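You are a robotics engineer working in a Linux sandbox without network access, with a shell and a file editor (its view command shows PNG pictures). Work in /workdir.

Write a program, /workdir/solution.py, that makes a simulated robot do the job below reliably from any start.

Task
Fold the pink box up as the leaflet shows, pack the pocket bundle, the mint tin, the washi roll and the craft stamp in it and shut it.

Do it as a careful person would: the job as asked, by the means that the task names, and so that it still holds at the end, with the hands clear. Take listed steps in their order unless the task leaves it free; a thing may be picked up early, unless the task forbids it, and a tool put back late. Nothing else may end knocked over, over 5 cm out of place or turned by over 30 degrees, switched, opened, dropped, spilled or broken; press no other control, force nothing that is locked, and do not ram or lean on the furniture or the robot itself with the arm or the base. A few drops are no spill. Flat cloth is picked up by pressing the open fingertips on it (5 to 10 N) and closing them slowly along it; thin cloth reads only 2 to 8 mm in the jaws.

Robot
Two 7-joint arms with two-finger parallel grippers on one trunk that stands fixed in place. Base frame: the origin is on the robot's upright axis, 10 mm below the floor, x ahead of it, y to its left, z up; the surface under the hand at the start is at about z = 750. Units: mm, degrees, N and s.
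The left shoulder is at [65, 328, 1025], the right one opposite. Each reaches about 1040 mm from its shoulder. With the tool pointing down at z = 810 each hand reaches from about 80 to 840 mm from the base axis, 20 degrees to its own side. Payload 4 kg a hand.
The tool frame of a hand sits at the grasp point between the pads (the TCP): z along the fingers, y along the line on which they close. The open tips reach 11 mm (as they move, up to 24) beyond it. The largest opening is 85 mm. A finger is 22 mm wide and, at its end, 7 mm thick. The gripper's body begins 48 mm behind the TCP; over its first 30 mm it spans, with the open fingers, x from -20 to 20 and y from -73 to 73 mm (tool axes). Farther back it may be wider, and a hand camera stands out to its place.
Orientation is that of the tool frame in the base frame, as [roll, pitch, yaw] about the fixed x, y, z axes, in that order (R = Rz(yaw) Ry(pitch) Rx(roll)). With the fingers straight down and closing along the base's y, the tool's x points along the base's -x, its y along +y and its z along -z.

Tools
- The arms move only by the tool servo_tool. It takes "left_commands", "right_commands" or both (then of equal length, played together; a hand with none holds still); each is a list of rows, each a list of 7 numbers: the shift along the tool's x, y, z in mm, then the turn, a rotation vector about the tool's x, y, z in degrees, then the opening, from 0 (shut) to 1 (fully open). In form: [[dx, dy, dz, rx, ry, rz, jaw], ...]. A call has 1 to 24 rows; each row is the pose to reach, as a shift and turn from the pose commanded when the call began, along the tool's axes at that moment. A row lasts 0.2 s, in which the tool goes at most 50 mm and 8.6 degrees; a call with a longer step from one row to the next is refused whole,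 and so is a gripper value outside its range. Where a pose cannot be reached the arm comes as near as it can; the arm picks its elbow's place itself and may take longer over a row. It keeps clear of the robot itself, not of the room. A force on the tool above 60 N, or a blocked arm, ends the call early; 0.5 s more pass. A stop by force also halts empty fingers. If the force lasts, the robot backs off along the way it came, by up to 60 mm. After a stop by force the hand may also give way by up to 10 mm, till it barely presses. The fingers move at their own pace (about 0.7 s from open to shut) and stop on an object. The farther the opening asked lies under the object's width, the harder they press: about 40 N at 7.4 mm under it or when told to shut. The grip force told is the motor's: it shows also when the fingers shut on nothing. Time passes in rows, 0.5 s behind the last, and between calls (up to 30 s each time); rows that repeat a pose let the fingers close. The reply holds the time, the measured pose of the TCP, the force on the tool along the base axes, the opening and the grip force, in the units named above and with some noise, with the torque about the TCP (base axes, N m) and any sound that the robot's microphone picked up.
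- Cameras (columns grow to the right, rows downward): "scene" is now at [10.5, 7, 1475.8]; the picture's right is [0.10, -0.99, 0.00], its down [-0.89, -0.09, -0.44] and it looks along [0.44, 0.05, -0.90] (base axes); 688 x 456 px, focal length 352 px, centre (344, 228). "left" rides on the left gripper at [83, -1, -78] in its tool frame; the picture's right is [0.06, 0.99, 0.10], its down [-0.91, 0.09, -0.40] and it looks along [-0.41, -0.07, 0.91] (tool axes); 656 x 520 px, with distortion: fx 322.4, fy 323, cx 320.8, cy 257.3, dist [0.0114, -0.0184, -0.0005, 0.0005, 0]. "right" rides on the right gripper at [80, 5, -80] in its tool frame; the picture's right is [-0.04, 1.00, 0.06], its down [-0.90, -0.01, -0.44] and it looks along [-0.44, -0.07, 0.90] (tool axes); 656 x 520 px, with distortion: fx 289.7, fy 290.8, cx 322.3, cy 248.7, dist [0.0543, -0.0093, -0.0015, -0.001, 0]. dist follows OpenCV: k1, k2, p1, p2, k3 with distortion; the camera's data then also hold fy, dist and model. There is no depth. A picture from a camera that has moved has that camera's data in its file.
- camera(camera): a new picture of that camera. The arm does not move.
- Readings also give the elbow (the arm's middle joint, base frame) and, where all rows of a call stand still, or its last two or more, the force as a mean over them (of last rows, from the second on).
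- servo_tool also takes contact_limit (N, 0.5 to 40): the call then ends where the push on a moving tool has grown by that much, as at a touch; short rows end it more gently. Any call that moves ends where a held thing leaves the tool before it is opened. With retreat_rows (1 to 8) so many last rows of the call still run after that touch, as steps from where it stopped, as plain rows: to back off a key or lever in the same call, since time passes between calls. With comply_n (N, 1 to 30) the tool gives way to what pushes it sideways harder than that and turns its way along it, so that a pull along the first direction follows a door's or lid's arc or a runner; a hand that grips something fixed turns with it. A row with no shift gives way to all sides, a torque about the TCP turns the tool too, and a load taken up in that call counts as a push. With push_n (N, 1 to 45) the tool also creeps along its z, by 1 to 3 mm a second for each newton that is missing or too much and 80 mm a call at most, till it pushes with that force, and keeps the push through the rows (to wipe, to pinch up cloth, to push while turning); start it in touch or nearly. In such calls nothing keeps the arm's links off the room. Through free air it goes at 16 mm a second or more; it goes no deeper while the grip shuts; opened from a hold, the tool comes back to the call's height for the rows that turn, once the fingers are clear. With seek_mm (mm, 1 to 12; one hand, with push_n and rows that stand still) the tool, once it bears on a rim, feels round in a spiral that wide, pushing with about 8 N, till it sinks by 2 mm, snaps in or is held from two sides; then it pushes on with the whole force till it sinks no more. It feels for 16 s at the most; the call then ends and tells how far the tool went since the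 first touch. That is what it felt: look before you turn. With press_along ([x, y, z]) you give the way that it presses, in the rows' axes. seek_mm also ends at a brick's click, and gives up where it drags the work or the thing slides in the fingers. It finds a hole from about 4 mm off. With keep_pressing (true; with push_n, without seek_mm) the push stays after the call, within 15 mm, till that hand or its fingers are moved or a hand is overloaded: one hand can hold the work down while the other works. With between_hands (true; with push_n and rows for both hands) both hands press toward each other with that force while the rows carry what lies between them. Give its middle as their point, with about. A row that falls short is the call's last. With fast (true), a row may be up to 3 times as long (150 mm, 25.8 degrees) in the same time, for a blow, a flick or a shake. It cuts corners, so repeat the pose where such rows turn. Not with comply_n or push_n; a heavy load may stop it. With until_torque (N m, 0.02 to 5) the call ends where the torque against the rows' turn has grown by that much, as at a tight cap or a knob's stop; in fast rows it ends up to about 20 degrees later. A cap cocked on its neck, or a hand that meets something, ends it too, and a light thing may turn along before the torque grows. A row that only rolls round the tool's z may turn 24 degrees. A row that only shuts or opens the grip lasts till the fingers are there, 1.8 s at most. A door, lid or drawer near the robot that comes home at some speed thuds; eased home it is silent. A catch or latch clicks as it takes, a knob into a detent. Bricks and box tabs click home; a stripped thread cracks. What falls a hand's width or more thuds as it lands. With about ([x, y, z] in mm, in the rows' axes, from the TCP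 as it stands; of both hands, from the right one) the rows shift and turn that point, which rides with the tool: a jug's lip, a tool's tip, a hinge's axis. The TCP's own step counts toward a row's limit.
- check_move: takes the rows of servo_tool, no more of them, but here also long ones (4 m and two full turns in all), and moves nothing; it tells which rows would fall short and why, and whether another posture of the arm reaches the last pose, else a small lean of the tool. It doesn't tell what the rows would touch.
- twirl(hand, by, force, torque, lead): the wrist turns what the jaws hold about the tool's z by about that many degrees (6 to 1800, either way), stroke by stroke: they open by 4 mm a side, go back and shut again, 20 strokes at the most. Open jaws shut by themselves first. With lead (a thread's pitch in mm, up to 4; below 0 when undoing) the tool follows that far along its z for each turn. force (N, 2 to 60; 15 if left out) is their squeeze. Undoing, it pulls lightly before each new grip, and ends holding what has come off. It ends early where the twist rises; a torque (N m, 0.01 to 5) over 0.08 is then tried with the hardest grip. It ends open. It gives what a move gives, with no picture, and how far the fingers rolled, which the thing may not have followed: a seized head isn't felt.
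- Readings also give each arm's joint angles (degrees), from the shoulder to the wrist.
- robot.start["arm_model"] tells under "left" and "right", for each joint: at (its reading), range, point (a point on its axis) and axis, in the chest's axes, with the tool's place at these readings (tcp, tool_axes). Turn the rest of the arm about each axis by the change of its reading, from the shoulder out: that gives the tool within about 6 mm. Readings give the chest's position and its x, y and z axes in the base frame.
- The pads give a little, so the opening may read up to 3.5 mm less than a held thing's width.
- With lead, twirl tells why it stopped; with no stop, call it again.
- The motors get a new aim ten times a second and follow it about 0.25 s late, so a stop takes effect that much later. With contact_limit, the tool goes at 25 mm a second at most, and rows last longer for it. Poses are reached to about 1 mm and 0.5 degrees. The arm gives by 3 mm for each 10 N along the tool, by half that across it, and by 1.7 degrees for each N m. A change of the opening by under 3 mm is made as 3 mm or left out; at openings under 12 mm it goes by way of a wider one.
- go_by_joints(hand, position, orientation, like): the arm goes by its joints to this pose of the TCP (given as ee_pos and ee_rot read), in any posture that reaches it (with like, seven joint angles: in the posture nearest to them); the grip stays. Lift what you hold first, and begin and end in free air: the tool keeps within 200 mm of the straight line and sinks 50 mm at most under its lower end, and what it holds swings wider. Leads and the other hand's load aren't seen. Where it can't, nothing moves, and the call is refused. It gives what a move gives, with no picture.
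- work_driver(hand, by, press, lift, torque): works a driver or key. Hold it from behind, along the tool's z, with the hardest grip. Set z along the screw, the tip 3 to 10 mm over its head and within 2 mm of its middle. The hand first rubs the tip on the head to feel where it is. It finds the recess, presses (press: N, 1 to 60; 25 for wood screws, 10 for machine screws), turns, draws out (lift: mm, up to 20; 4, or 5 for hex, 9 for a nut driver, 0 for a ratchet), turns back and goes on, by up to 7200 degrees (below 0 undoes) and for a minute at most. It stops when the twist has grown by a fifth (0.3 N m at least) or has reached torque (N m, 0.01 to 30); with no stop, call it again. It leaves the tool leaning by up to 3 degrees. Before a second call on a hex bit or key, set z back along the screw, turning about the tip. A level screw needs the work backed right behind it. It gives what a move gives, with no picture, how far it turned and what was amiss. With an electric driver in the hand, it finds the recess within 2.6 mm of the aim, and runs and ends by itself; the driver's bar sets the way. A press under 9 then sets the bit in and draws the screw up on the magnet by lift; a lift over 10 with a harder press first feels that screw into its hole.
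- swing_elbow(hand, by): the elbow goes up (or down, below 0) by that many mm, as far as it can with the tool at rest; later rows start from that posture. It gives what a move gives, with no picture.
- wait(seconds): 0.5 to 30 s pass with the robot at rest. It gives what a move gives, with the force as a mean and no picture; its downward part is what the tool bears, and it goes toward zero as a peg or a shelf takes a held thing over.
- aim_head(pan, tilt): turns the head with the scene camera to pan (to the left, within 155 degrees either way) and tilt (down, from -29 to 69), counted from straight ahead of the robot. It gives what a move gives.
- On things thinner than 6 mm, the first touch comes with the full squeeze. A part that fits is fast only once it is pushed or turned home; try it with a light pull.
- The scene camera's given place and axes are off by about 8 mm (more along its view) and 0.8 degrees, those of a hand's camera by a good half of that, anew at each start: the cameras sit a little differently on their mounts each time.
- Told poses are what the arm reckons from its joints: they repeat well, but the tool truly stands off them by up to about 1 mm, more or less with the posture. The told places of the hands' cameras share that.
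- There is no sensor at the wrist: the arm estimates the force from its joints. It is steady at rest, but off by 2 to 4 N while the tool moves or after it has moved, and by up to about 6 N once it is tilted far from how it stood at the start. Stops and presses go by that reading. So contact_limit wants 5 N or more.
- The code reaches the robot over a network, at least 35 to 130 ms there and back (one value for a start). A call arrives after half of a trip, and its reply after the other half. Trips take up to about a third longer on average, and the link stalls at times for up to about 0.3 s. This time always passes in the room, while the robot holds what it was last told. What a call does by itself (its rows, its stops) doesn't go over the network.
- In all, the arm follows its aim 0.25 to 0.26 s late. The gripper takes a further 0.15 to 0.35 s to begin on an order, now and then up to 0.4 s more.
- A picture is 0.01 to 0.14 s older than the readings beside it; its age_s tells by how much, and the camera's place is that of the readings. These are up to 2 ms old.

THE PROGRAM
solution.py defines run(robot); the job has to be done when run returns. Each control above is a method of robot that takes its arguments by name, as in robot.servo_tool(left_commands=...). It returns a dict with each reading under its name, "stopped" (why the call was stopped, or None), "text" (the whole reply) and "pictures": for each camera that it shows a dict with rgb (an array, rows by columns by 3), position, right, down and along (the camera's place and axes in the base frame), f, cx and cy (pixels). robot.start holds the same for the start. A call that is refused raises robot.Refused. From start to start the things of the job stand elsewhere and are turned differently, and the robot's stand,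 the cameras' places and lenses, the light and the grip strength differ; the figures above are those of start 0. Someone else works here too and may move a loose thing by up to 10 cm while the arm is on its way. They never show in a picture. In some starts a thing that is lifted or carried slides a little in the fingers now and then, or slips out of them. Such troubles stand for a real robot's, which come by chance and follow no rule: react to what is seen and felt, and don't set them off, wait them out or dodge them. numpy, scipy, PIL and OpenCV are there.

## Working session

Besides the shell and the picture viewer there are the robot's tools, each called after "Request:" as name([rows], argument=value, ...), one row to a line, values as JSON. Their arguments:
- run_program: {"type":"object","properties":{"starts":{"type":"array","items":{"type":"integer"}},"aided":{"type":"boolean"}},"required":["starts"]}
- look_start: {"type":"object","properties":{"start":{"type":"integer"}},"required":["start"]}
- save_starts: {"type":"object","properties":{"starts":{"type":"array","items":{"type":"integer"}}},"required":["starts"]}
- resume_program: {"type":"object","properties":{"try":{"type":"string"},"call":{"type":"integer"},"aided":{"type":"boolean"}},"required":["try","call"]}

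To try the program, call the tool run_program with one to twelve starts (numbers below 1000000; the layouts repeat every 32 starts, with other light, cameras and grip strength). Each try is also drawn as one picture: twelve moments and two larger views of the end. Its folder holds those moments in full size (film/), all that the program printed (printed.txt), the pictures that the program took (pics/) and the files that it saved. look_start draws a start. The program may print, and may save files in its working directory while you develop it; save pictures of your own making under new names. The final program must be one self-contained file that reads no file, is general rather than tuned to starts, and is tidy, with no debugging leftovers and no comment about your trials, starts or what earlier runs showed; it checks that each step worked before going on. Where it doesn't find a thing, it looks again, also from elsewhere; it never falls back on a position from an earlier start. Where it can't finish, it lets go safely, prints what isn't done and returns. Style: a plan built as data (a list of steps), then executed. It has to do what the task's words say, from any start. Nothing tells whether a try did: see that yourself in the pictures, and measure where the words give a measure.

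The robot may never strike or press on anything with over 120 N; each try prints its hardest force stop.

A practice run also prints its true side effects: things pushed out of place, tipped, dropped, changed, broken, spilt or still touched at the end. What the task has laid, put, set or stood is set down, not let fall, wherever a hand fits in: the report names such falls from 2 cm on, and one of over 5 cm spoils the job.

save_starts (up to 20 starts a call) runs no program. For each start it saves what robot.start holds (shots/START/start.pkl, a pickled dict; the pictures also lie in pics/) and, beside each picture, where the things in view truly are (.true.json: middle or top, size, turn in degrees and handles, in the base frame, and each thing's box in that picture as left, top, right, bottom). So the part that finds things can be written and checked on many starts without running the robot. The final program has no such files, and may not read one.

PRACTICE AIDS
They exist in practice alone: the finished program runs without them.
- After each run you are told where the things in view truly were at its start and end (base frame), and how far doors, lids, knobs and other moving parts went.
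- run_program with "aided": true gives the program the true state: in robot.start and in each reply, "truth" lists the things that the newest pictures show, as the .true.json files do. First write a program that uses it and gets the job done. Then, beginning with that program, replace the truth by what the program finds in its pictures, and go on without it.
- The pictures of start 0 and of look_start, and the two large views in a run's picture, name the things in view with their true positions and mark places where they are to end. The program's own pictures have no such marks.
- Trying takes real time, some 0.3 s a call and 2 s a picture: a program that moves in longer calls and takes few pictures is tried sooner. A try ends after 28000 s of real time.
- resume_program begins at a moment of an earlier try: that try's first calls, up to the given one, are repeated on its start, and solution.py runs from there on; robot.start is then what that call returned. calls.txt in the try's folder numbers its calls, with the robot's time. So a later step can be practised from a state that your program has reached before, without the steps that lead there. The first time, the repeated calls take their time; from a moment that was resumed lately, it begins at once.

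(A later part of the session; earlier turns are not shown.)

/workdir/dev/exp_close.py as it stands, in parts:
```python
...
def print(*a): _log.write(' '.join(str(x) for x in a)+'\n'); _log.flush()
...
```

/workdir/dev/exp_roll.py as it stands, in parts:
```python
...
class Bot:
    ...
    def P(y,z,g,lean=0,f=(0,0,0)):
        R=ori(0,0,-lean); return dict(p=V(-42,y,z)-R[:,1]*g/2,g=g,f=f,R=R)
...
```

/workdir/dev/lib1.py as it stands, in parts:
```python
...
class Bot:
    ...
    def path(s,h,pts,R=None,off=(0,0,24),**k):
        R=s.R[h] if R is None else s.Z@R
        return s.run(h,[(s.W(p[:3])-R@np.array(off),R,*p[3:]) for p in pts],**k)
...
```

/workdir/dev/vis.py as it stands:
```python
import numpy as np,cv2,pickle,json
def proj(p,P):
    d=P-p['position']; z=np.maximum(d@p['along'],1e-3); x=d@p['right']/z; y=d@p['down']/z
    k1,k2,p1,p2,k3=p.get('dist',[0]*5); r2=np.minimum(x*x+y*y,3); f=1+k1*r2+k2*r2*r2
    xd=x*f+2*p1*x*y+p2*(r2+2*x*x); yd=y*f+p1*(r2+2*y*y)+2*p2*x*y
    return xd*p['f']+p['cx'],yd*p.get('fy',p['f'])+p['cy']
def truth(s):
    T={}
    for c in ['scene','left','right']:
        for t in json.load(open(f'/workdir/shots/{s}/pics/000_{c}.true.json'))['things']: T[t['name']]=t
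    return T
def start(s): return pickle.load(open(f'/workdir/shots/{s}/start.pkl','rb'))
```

View /workdir/v/a.png

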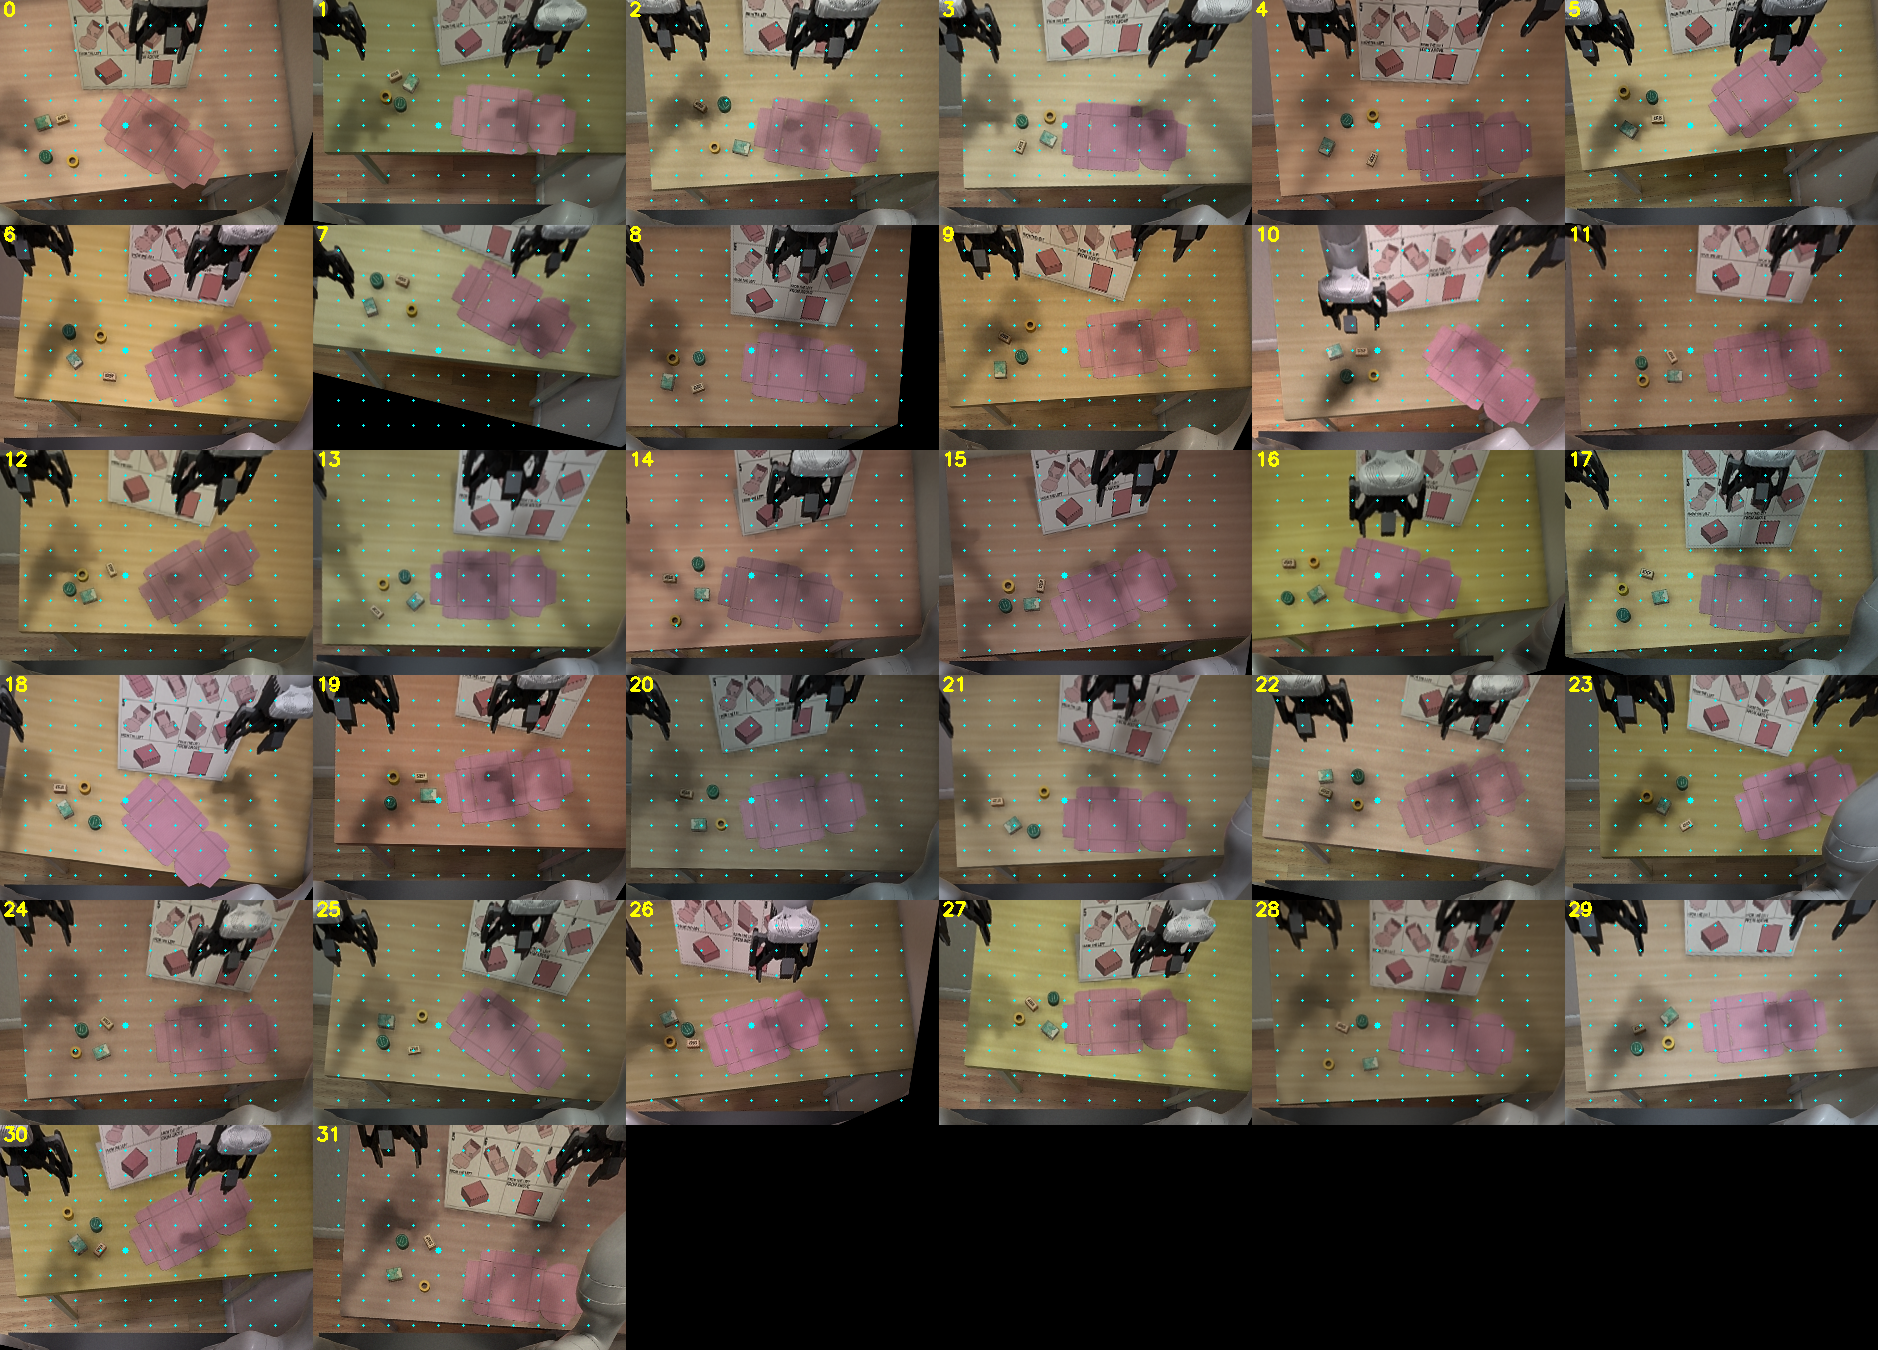

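```bash
cd /workdir; grep -l -i "drag" runs/*/solution.py; for r in $(grep -l -i "drag" runs/*/solution.py); do d=$(dirname $r); sed -n '/^def run/,$p' $r | head -30; cat $d/log.txt 2>/dev/null| cut -c1-220 | head -30; done
```

```text
runs/010_start3/solution.py
runs/015_start3/solution.py
def run(robot):
    b=Bot(robot)
    c,Z=true_frame(robot.start)
    W=lambda x,y,z:c+Z@np.array([x,y,z])
    def tip(h,p,R,off=(0,0,24),**k): return b.move(h,W(*p)-R@np.array(off),R,**k)
    RR=Z@rot([0,1,0],15)@DOWN
    tip('right',(40,-55,12),RR,(-11,0,24),j=0)
    tip('right',(40,-55,-3),RR,(-11,0,24),v=5); show(b,'press')
    b.move('right',b.p['right']+[-90,0,0],v=15); show(b,'drag')
    c,Z=true_frame(b.last)
    RL=Z@rot([0,1,0],-30)@DOWN
    off=(-11,0,24)
    tip('left',(-150,250,150),RL,off,j=0)
    tip('left',(-150,30,30),RL,off,j=0)
    tip('left',(-150,30,-25),RL,off,v=20); show(b,'below')
    tip('left',(-120,30,-25),RL,off,v=10); show(b,'under')
    robot.camera(camera='scene')
    for x,z in ((-120,-18),(-120,-15),(-120,-12),(-120,-8),(-120,-25),(-118,-2),(-114,6),(-125,-10),(-107,14),(-98,20),(-118,10),(-88,22),(-80,25),(-105,25),(-70,30),(-100,30),(-60,30),(-100,30),(-52,24),(-100,30)):
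        tip('left',(x,30,z),RL,off,v=8); show(b,f'{x} {z}')
    robot.camera(camera='scene')
    b.last=robot.wait(seconds=10); show(b,' wait')
press t=3.1 l:[493.8, 226.6, 1000.3] F[-0.4, -0.4, -0.4] r:[476.5, -227.0, 764.2] F[-3.6, -1.2, 14.6] box[444.0, -170.0, 737.0] 177.0 tilt0 
drag t=4.9 l:[494.0, 226.7, 1000.2] F[0.0, 0.1, -0.1] r:[390.5, -226.2, 764.4] F[6.6, 0.4, 14.7] box[374.0, -169.0, 737.0] 176.0 tilt0 
below t=11.3 l:[205.2, -126.7, 725.9] F[1.3, -0.4, -0.2] r:[389.7, -226.2, 764.3] F[5.3, 0.1, 15.0] box[373.0, -169.0, 737.0] 176.0 tilt0 
under t=12.6 l:[231.8, -129.1, 725.9] F[-3.7, 2.6, 0.8] r:[389.6, -226.2, 764.3] F[5.2, 0.0, 14.8] box[373.0, -169.0, 737.0] 176.0 tilt0 
-120 -18 t=13.5 l:[231.8, -129.4, 731.4] F[-2.9, -2.1, -1.8] r:[389.6, -226.2, 764.3] F[5.1, 0.1, 14.8] box[373.0, -169.0, 737.0] 176.0 tilt0 
-120 -15 t=14.3 l:[231.8, -129.2, 733.7] F[-3.7, -0.6, -2.2] r:[389.5, -226.2, 764.3] F[5.0, 0.1, 14.8] box[373.0, -169.0, 737.0] 176.0 tilt0 
-120 -12 t=15.1 l:[231.8, -129.2, 737.5] F[-4.0, -0.1, -2.2] r:[389.5, -226.2, 764.3] F[4.9, 0.1, 14.8] box[373.0, -169.0, 737.0] 176.0 tilt0 
-120 -8 t=15.9 l:[231.7, -129.5, 741.3] F[-3.6, 0.6, -2.4] r:[389.4, -226.2, 764.3] F[4.8, 0.2, 14.8] box[373.0, -169.0, 737.0] 176.0 tilt0 rs=4
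-120 -25 t=17.1 l:[231.7, -130.4, 727.8] F[-3.2, 0.3, 3.2] r:[389.4, -226.2, 764.3] F[4.7, 0.2, 14.9] box[373.0, -169.0, 737.0] 176.0 tilt0 rs=1
-118 -2 t=18.3 l:[231.8, -129.2, 745.9] F[-4.6, -0.9, -5.4] r:[389.3, -226.2, 764.3] F[4.7, 0.3, 15.0] box[373.0, -169.0, 737.0] 175.0 tilt0 rs=8
-114 6 t=19.3 l:[236.4, -128.0, 754.9] F[-6.2, 3.8, -2.6] r:[390.4, -226.8, 764.1] F[6.3, -0.1, 14.2] box[376.0, -169.0, 737.0] 174.0 tilt0 rs=17
-125 -10 t=20.6 l:[229.9, -129.2, 741.3] F[1.1, 0.0, 0.4] r:[390.3, -226.9, 764.1] F[6.0, -0.4, 14.9] box[376.0, -170.0, 737.0] 175.0 tilt0 rs=4
-107 14 t=22.0 l:[242.3, -128.4, 763.4] F[-6.8, 4.8, -1.7] r:[391.1, -227.2, 764.2] F[7.6, -1.2, 15.0] box[381.0, -170.0, 737.0] 173.0 tilt0 rs=25
-98 20 t=23.0 l:[252.7, -130.9, 770.7] F[-3.4, 1.6, -0.9] r:[391.2, -227.0, 764.2] F[7.7, -1.0, 15.0] box[381.0, -170.0, 737.0] 173.0 tilt0 rs=42
-118 10 t=24.2 l:[237.3, -129.2, 761.1] F[3.2, 0.7, 0.5] r:[390.7, -226.7, 764.1] F[6.6, -0.3, 15.5] box[380.0, -170.0, 737.0] 173.0 tilt0 rs=18
-88 22 t=25.8 l:[263.8, -131.4, 773.5] F[-3.3, 1.0, 0.3] r:[390.7, -226.3, 764.1] F[6.7, 0.2, 15.2] box[381.0, -169.0, 737.0] 172.0 tilt0 rs=55
-80 25 t=26.9 l:[269.8, -131.3, 775.0] F[-5.2, 1.7, 0.0] r:[390.7, -226.1, 764.3] F[7.0, 0.8, 15.0] box[382.0, -169.0, 737.0] 172.0 tilt0 rs=62
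-105 25 t=28.2 l:[249.6, -130.7, 775.9] F[0.7, 0.3, -0.3] r:[390.6, -226.1, 764.3] F[6.6, 0.8, 15.3] box[382.0, -169.0, 737.0] 172.0 tilt0 rs=41
-70 30 t=29.9 l:[281.6, -132.8, 781.5] F[-4.6, 0.7, -0.4] r:[390.7, -225.9, 764.3] F[6.8, 1.0, 15.2] box[382.0, -169.0, 737.0] 171.0 tilt0 rs=88
-100 30 t=31.4 l:[254.6, -130.0, 781.1] F[1.8, -0.1, 0.6] r:[390.5, -225.9, 764.3] F[6.6, 1.2, 15.5] box[382.0, -169.0, 737.0] 171.0 tilt0 rs=49
-60 30 t=33.0 l:[292.0, -134.8, 781.4] F[-3.7, 0.2, 0.5] r:[390.5, -225.8, 764.3] F[6.5, 1.2, 15.2] box[383.0, -168.0, 737.0] 171.0 tilt0 rs=108
-100 30 t=34.6 l:[255.2, -130.2, 781.7] F[1.2, 0.9, -0.1] r:[390.4, -225.8, 764.3] F[6.2, 1.4, 15.1] box[382.0, -168.0, 737.0] 171.0 tilt0 rs=53
-52 24 t=36.6 l:[299.6, -135.1, 775.7] F[-3.4, -0.3, 1.1] r:[390.3, -225.7, 764.3] F[6.2, 1.4, 15.1] box[384.0, -168.0, 737.0] 170.0 tilt0 rs=124
-100 30 t=38.8 l:[254.8, -130.7, 781.1] F[2.2, -0.4, -0.4] r:[390.3, -225.9, 764.3] F[5.9, 1.3, 15.4] box[384.0, -168.0, 737.0] 170.0 tilt0 rs=62
 wait t=49.5 l:[254.8, -130.7, 781.1] F[2.3, -0.4, -0.3] r:[389.5, -225.8, 764.2] F[4.7, 1.2, 15.7] box[383.0, -168.0, 737.0] 170.0 tilt0 rs=62
def run(robot):
    b=Bot(robot,735.8)
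    off=(0,0,11)
    b.hop('right',(0,-25,10),ori())
    b.path('right',[(0,-25,0,5)],ori(),off); b.show('press','right')
    b.path('right',[(-8,-55,0)],ori(8),off,v=4); b.show('drag','right')
    b.path('right',[(5,-35,0)],ori(3),off,v=4); b.show('drag','right')
    b.frame()
    b.hop('right',(-147,-15,40),ori(),40,j=0)
    b.press('left',20,20,ori(0,10,15))
    raise_panel(b,'right',(-81.5,-15),(-1,0),49,ori(0,-1),128,6)
    b.hop('right',(-100,-150,90),ori())
    b.release('left',20)
    b.press('left',-15,20,ori(0,-10,15),z=20)
    b.hop('right',(147,-130,90),ori())
    raise_panel(b,'right',(81.5,-15),(1,0),49,ori(0,1),128,6)
    fold_ear(b,'right',1,-1,ori(),top=150)
    b.release('left',20)
    b.hop('right',(0,-130,90),ori())
    b.press('left',20,20,ori(0,10,15),z=20,f=15)
    fold_ear(b,'right',-1,-1,ori(),top=170)
press t=3.8 r:[0.5,-24.9,-10.5] F[-0.6,-0.5,10.1] box[444, -170, 737] 177 
drag t=6.0 r:[-7.2,-52.8,-10.6] F[1.3,0.9,8.1] box[434, -189, 737] -179 
drag t=7.8 r:[5.1,-35.9,-10.6] F[-0.4,-3.2,6.9] box[445, -179, 737] 179 
press t=15.6 l:[20.7,18.8,4.5] F[-2.6,7.1,17.8] box[446, -179, 737] 179 
edge t=18.4 r:[-137.8,-16.4,0.1] F[-7.9,-2.3,2.4] box[449, -181, 737] 179 
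stroke1 t=21.2 r:[-115.4,-14.4,37.2] F[-0.7,-1.4,1.9] box[449, -181, 737] 179 
rest t=24.0 r:[-147.1,-14.8,2.3] F[0.4,-2.2,1.6] box[449, -181, 737] 179 
stroke2 t=27.8 r:[-68.7,-15.1,30.8] F[-0.6,0.1,1.8] box[449, -182, 737] 179 
rest t=37.0 r:[-126.6,-15.0,74.2] F[0.3,-0.5,1.0] box[449, -182, 737] 179 
press t=42.6 l:[-15.2,20.1,4.3] F[-6.4,10.2,31.6] box[450, -181, 737] 179 
edge t=48.1 r:[141.0,-16.3,2.9] F[14.0,-0.5,0.2] box[449, -182, 737] 179 ls=2
stroke1 t=50.9 r:[116.2,-15.2,37.0] F[0.4,-1.3,2.0] box[449, -182, 737] 179 
rest t=52.9 r:[147.9,-14.9,2.0] F[0.7,-0.6,1.2] box[449, -182, 737] 179 
stroke2 t=56.7 r:[69.7,-15.5,31.7] F[0.4,-0.4,1.4] box[450, -183, 737] 179 
rest t=66.1 r:[127.4,-15.1,74.2] F[0.7,-2.3,1.6] box[450, -183, 737] 179 
ear mid t=70.6 r:[40.0,-85.1,9.5] F[0.3,-0.7,2.5] box[450, -183, 737] 179 
ear t=72.4 r:[47.5,-44.5,9.7] F[1.4,-1.8,1.6] box[450, -183, 737] 179 
ear rest t=75.2 r:[76.5,-117.7,80.0] F[0.5,-1.3,1.0] box[450, -183, 737] 179 
press t=80.9 l:[18.9,20.1,4.5] F[-2.0,3.8,13.3] box[450, -183, 737] 179 
ear mid t=85.7 r:[-40.8,-87.7,9.5] F[0.3,-2.2,1.0] box[450, -183, 737] 179 
ear t=87.7 r:[-60.5,-34.7,9.7] F[0.2,-0.9,1.6] box[450, -183, 737] 179 
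ear rest t=89.8 r:[-61.0,-112.9,79.9] F[0.5,-2.1,0.2] box[450, -183, 737] 179 
```

```bash
cd /workdir; ls runs/*/pics/*{left,right}.png | tr '\n' ' ' | sed 's/runs\///g; s/_start3\/pics//g; s/.png//g'; cat > /tmp/a.py <<'E'
import sys; sys.path.insert(0,'dev')
from vis import *
def Q(rgb):
    L=np.log(cv2.GaussianBlur(rgb.astype('f4'),(0,0),.7)+8)
    return L[...,2]+.5*L[...,0]-1.5*L[...,1]
def show(rgb):
    q=np.clip((Q(rgb)+.4)*255,0,255).astype('u1')
    return np.hstack([cv2.resize(x,(470,372),interpolation=cv2.INTER_AREA) for x in (rgb[...,::-1],cv2.applyColorMap(q,cv2.COLORMAP_TURBO))])
ims=[show(start(s)['pictures'][c]['rgb']) for s,c in ((0,'scene'),(0,'right'),(24,'scene'),(24,'right'),(31,'scene'),(31,'right'))]
ims+=[show(cv2.imread(f)[...,::-1]) for f in ('runs/034_start3/pics/205_right.png','runs/034_start3/pics/206_scene.png')]
cv2.imwrite('v/a.png',np.vstack([np.hstack(ims[i:i+2]) for i in range(0,8,2)]))
E
python3 /tmp/a.py
```

```text
003_start21/pics/000_left 003_start21/pics/000_right 003_start21/pics/002_right 003_start21/pics/004_right 003_start21/pics/006_right 003_start21/pics/009_right 003_start21/pics/011_right 003_start21/pics/015_right 003_start21/pics/017_right 003_start21/pics/019_right 004_start21/pics/000_left 004_start21/pics/000_right 004_start21/pics/016_right 004_start21/pics/031_right 004_start21/pics/032_left 004_start21/pics/051_right 004_start21/pics/052_left 005/000_left 005/000_right 005/022_right 005/041_right 005/042_left 006/000_left 006/000_right 007/000_left 007/000_right 007/010_left 007/020_left 007/031_left 007/032_right 007/043_right 008/000_left 008/000_right 008/011_left 008/022_left 008/033_left 008/034_right 008/045_right 010/000_left 010/000_right 011/076_left 015/000_left 015/000_right 016/000_left 016/000_right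 017/000_left 017/000_right 020/099_left 020/118_right 021/100_left 021/119_right 022/100_left 022/140_right 023/100_left 023/128_left 024/131_left 024/151_left 025/164_left 026/161_left 027/161_left 027/180_left 028/145_left 030/153_left 031/145_left 032/151_left 033/160_right 033/208_right 034/161_right 034/205_right 035/209_right 036/210_right 036/222_right 040/262_right 041/169_right 042/240_left 042/245_left 042/261_right 043/201_right 047/253_right 047/256_left 
```

View /workdir/v/a.png

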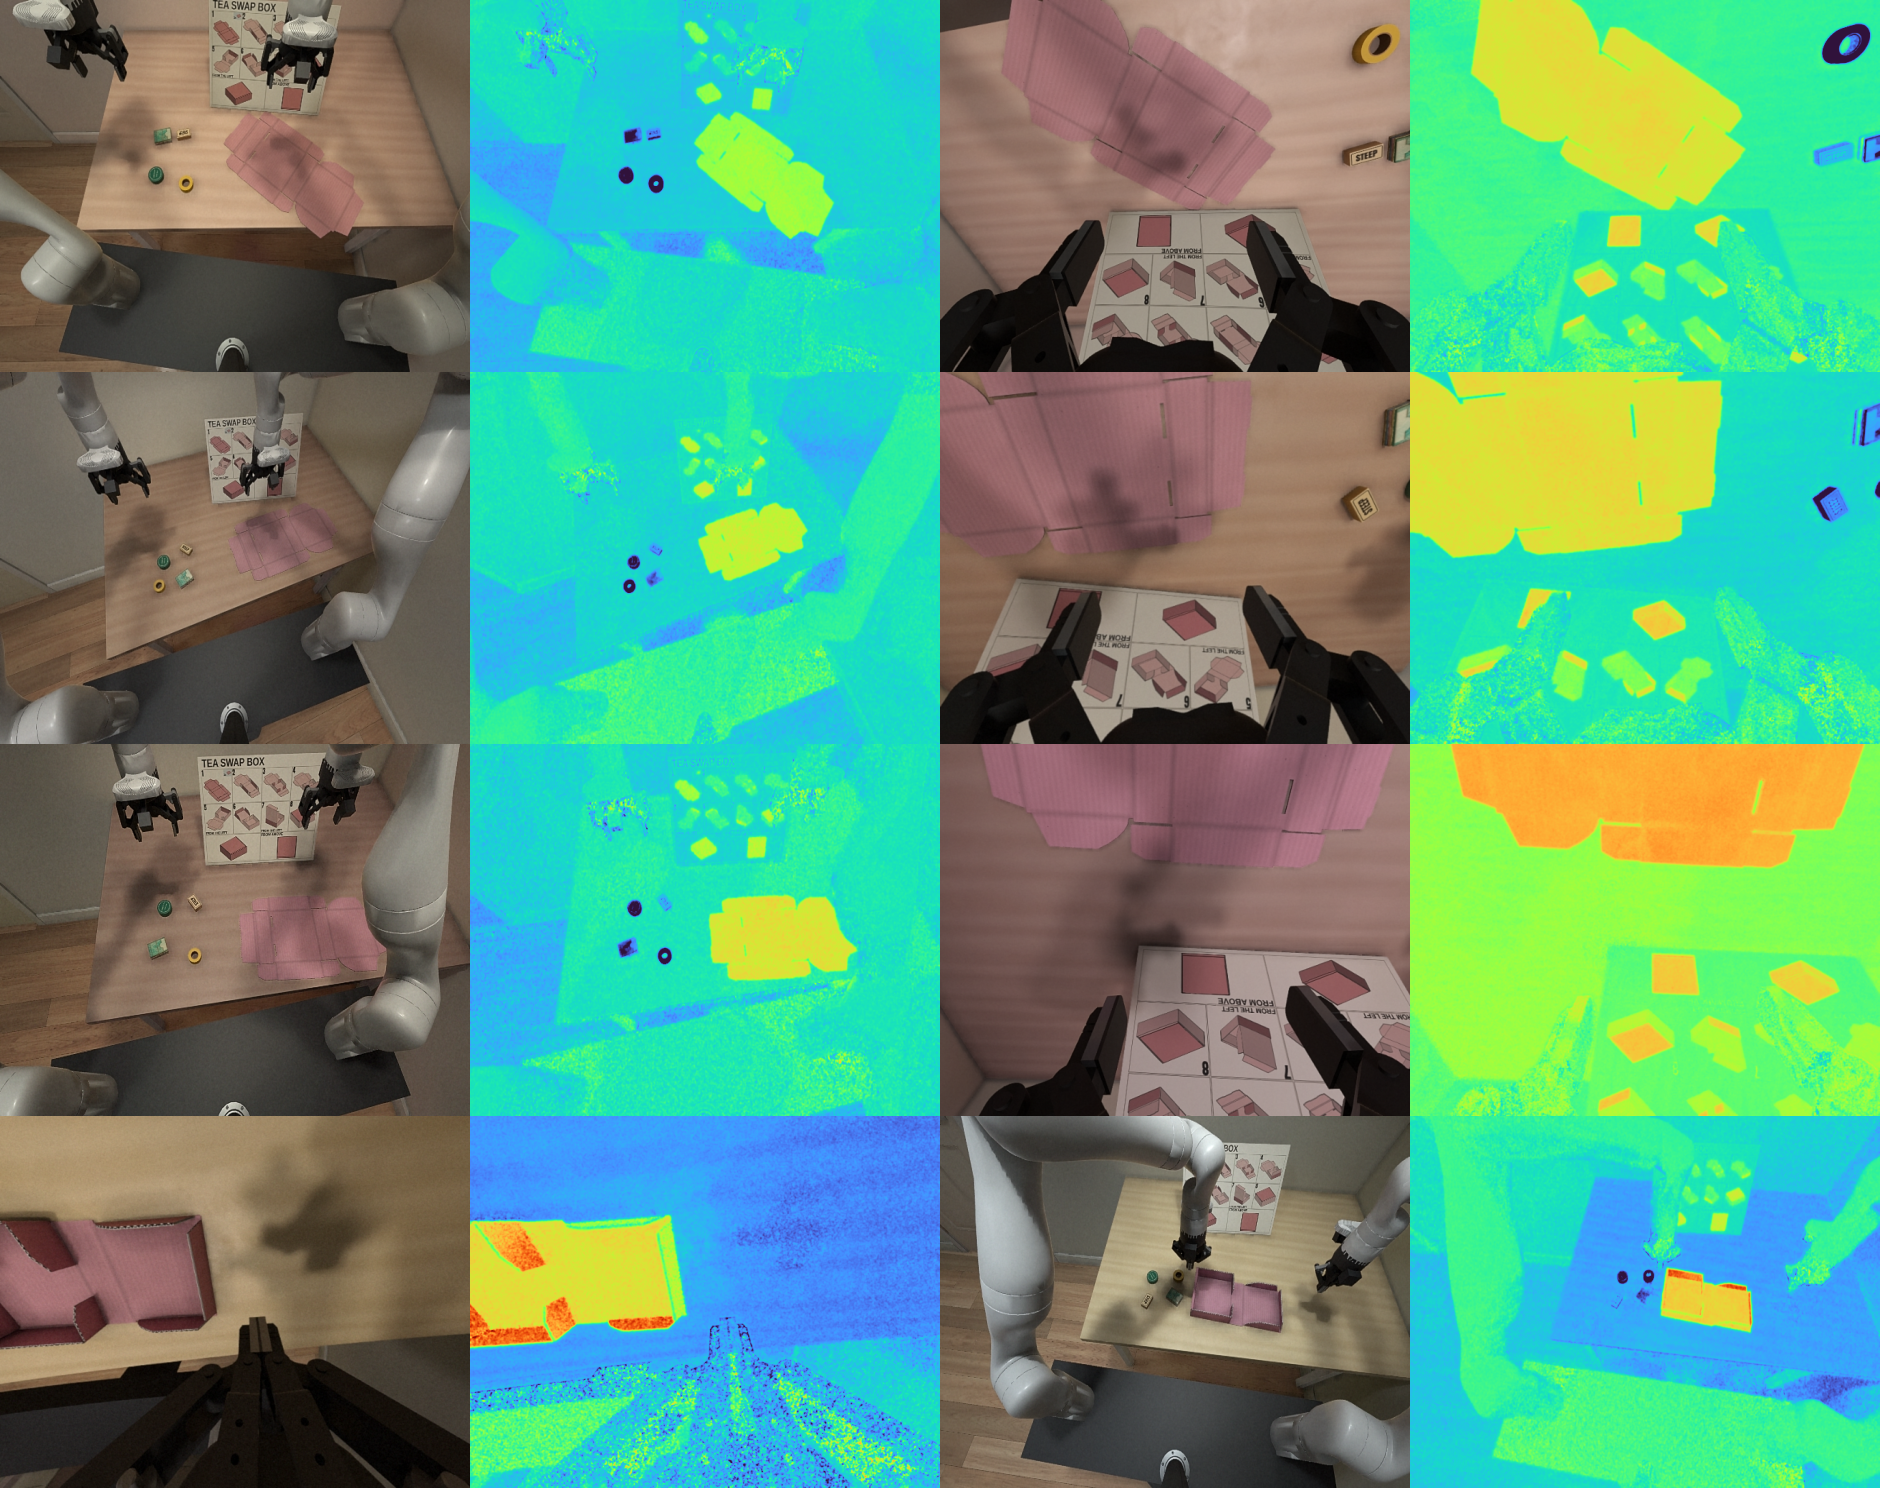

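```bash
cd /workdir; cat > /tmp/a.py <<'E'
import sys; sys.path.insert(0,'dev')
from vis import *
rows=[]
for s in range(32):
    T=truth(s); P=start(s)['pictures']; row=[]
    for k,cams in (('pocket bundle',['scene']),('craft stamp',['scene']),('washi roll',['scene']),('pocket bundle',['left','right']),('craft stamp',['left','right']),('mint tin',['left','right']),('washi roll',['left','right'])):
        c=np.array(T[k]['centre']); best=None
        for cam in cams:
            p=P[cam]
            X,Y=np.meshgrid(np.arange(45,-45,-1)+c[0],np.arange(45,-45,-1)+c[1],indexing='ij')
            u,v=proj(p,np.dstack([X,Y,X*0+c[2]+9]))
            im=cv2.remap(p['rgb'][...,::-1].copy(),u.astype('f4'),v.astype('f4'),cv2.INTER_CUBIC)
            if best is None or im.mean()>best.mean(): best=im
        row.append(best)
    r=np.hstack(row); cv2.putText(r,str(s),(1,12),0,.45,(0,255,255),1); rows.append(r)
rows.append(rows[0]*0)
cv2.imwrite('v/a.png',np.vstack([np.hstack(rows[i:i+3]) for i in range(0,33,3)]))
print([ (truth(s)['craft stamp']['size']) for s in range(12)])
E
python3 /tmp/a.py
```

```text
[[50.0, 28.0, 20.0], [50.0, 28.0, 20.0], [50.0, 28.0, 20.0], [50.0, 28.0, 20.0], [50.0, 28.0, 20.0], [50.0, 28.0, 20.0], [50.0, 28.0, 20.0], [50.0, 28.0, 20.0], [50.0, 28.0, 20.0], [50.0, 28.0, 20.0], [50.0, 28.0, 20.0], [50.0, 28.0, 20.0]]
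```

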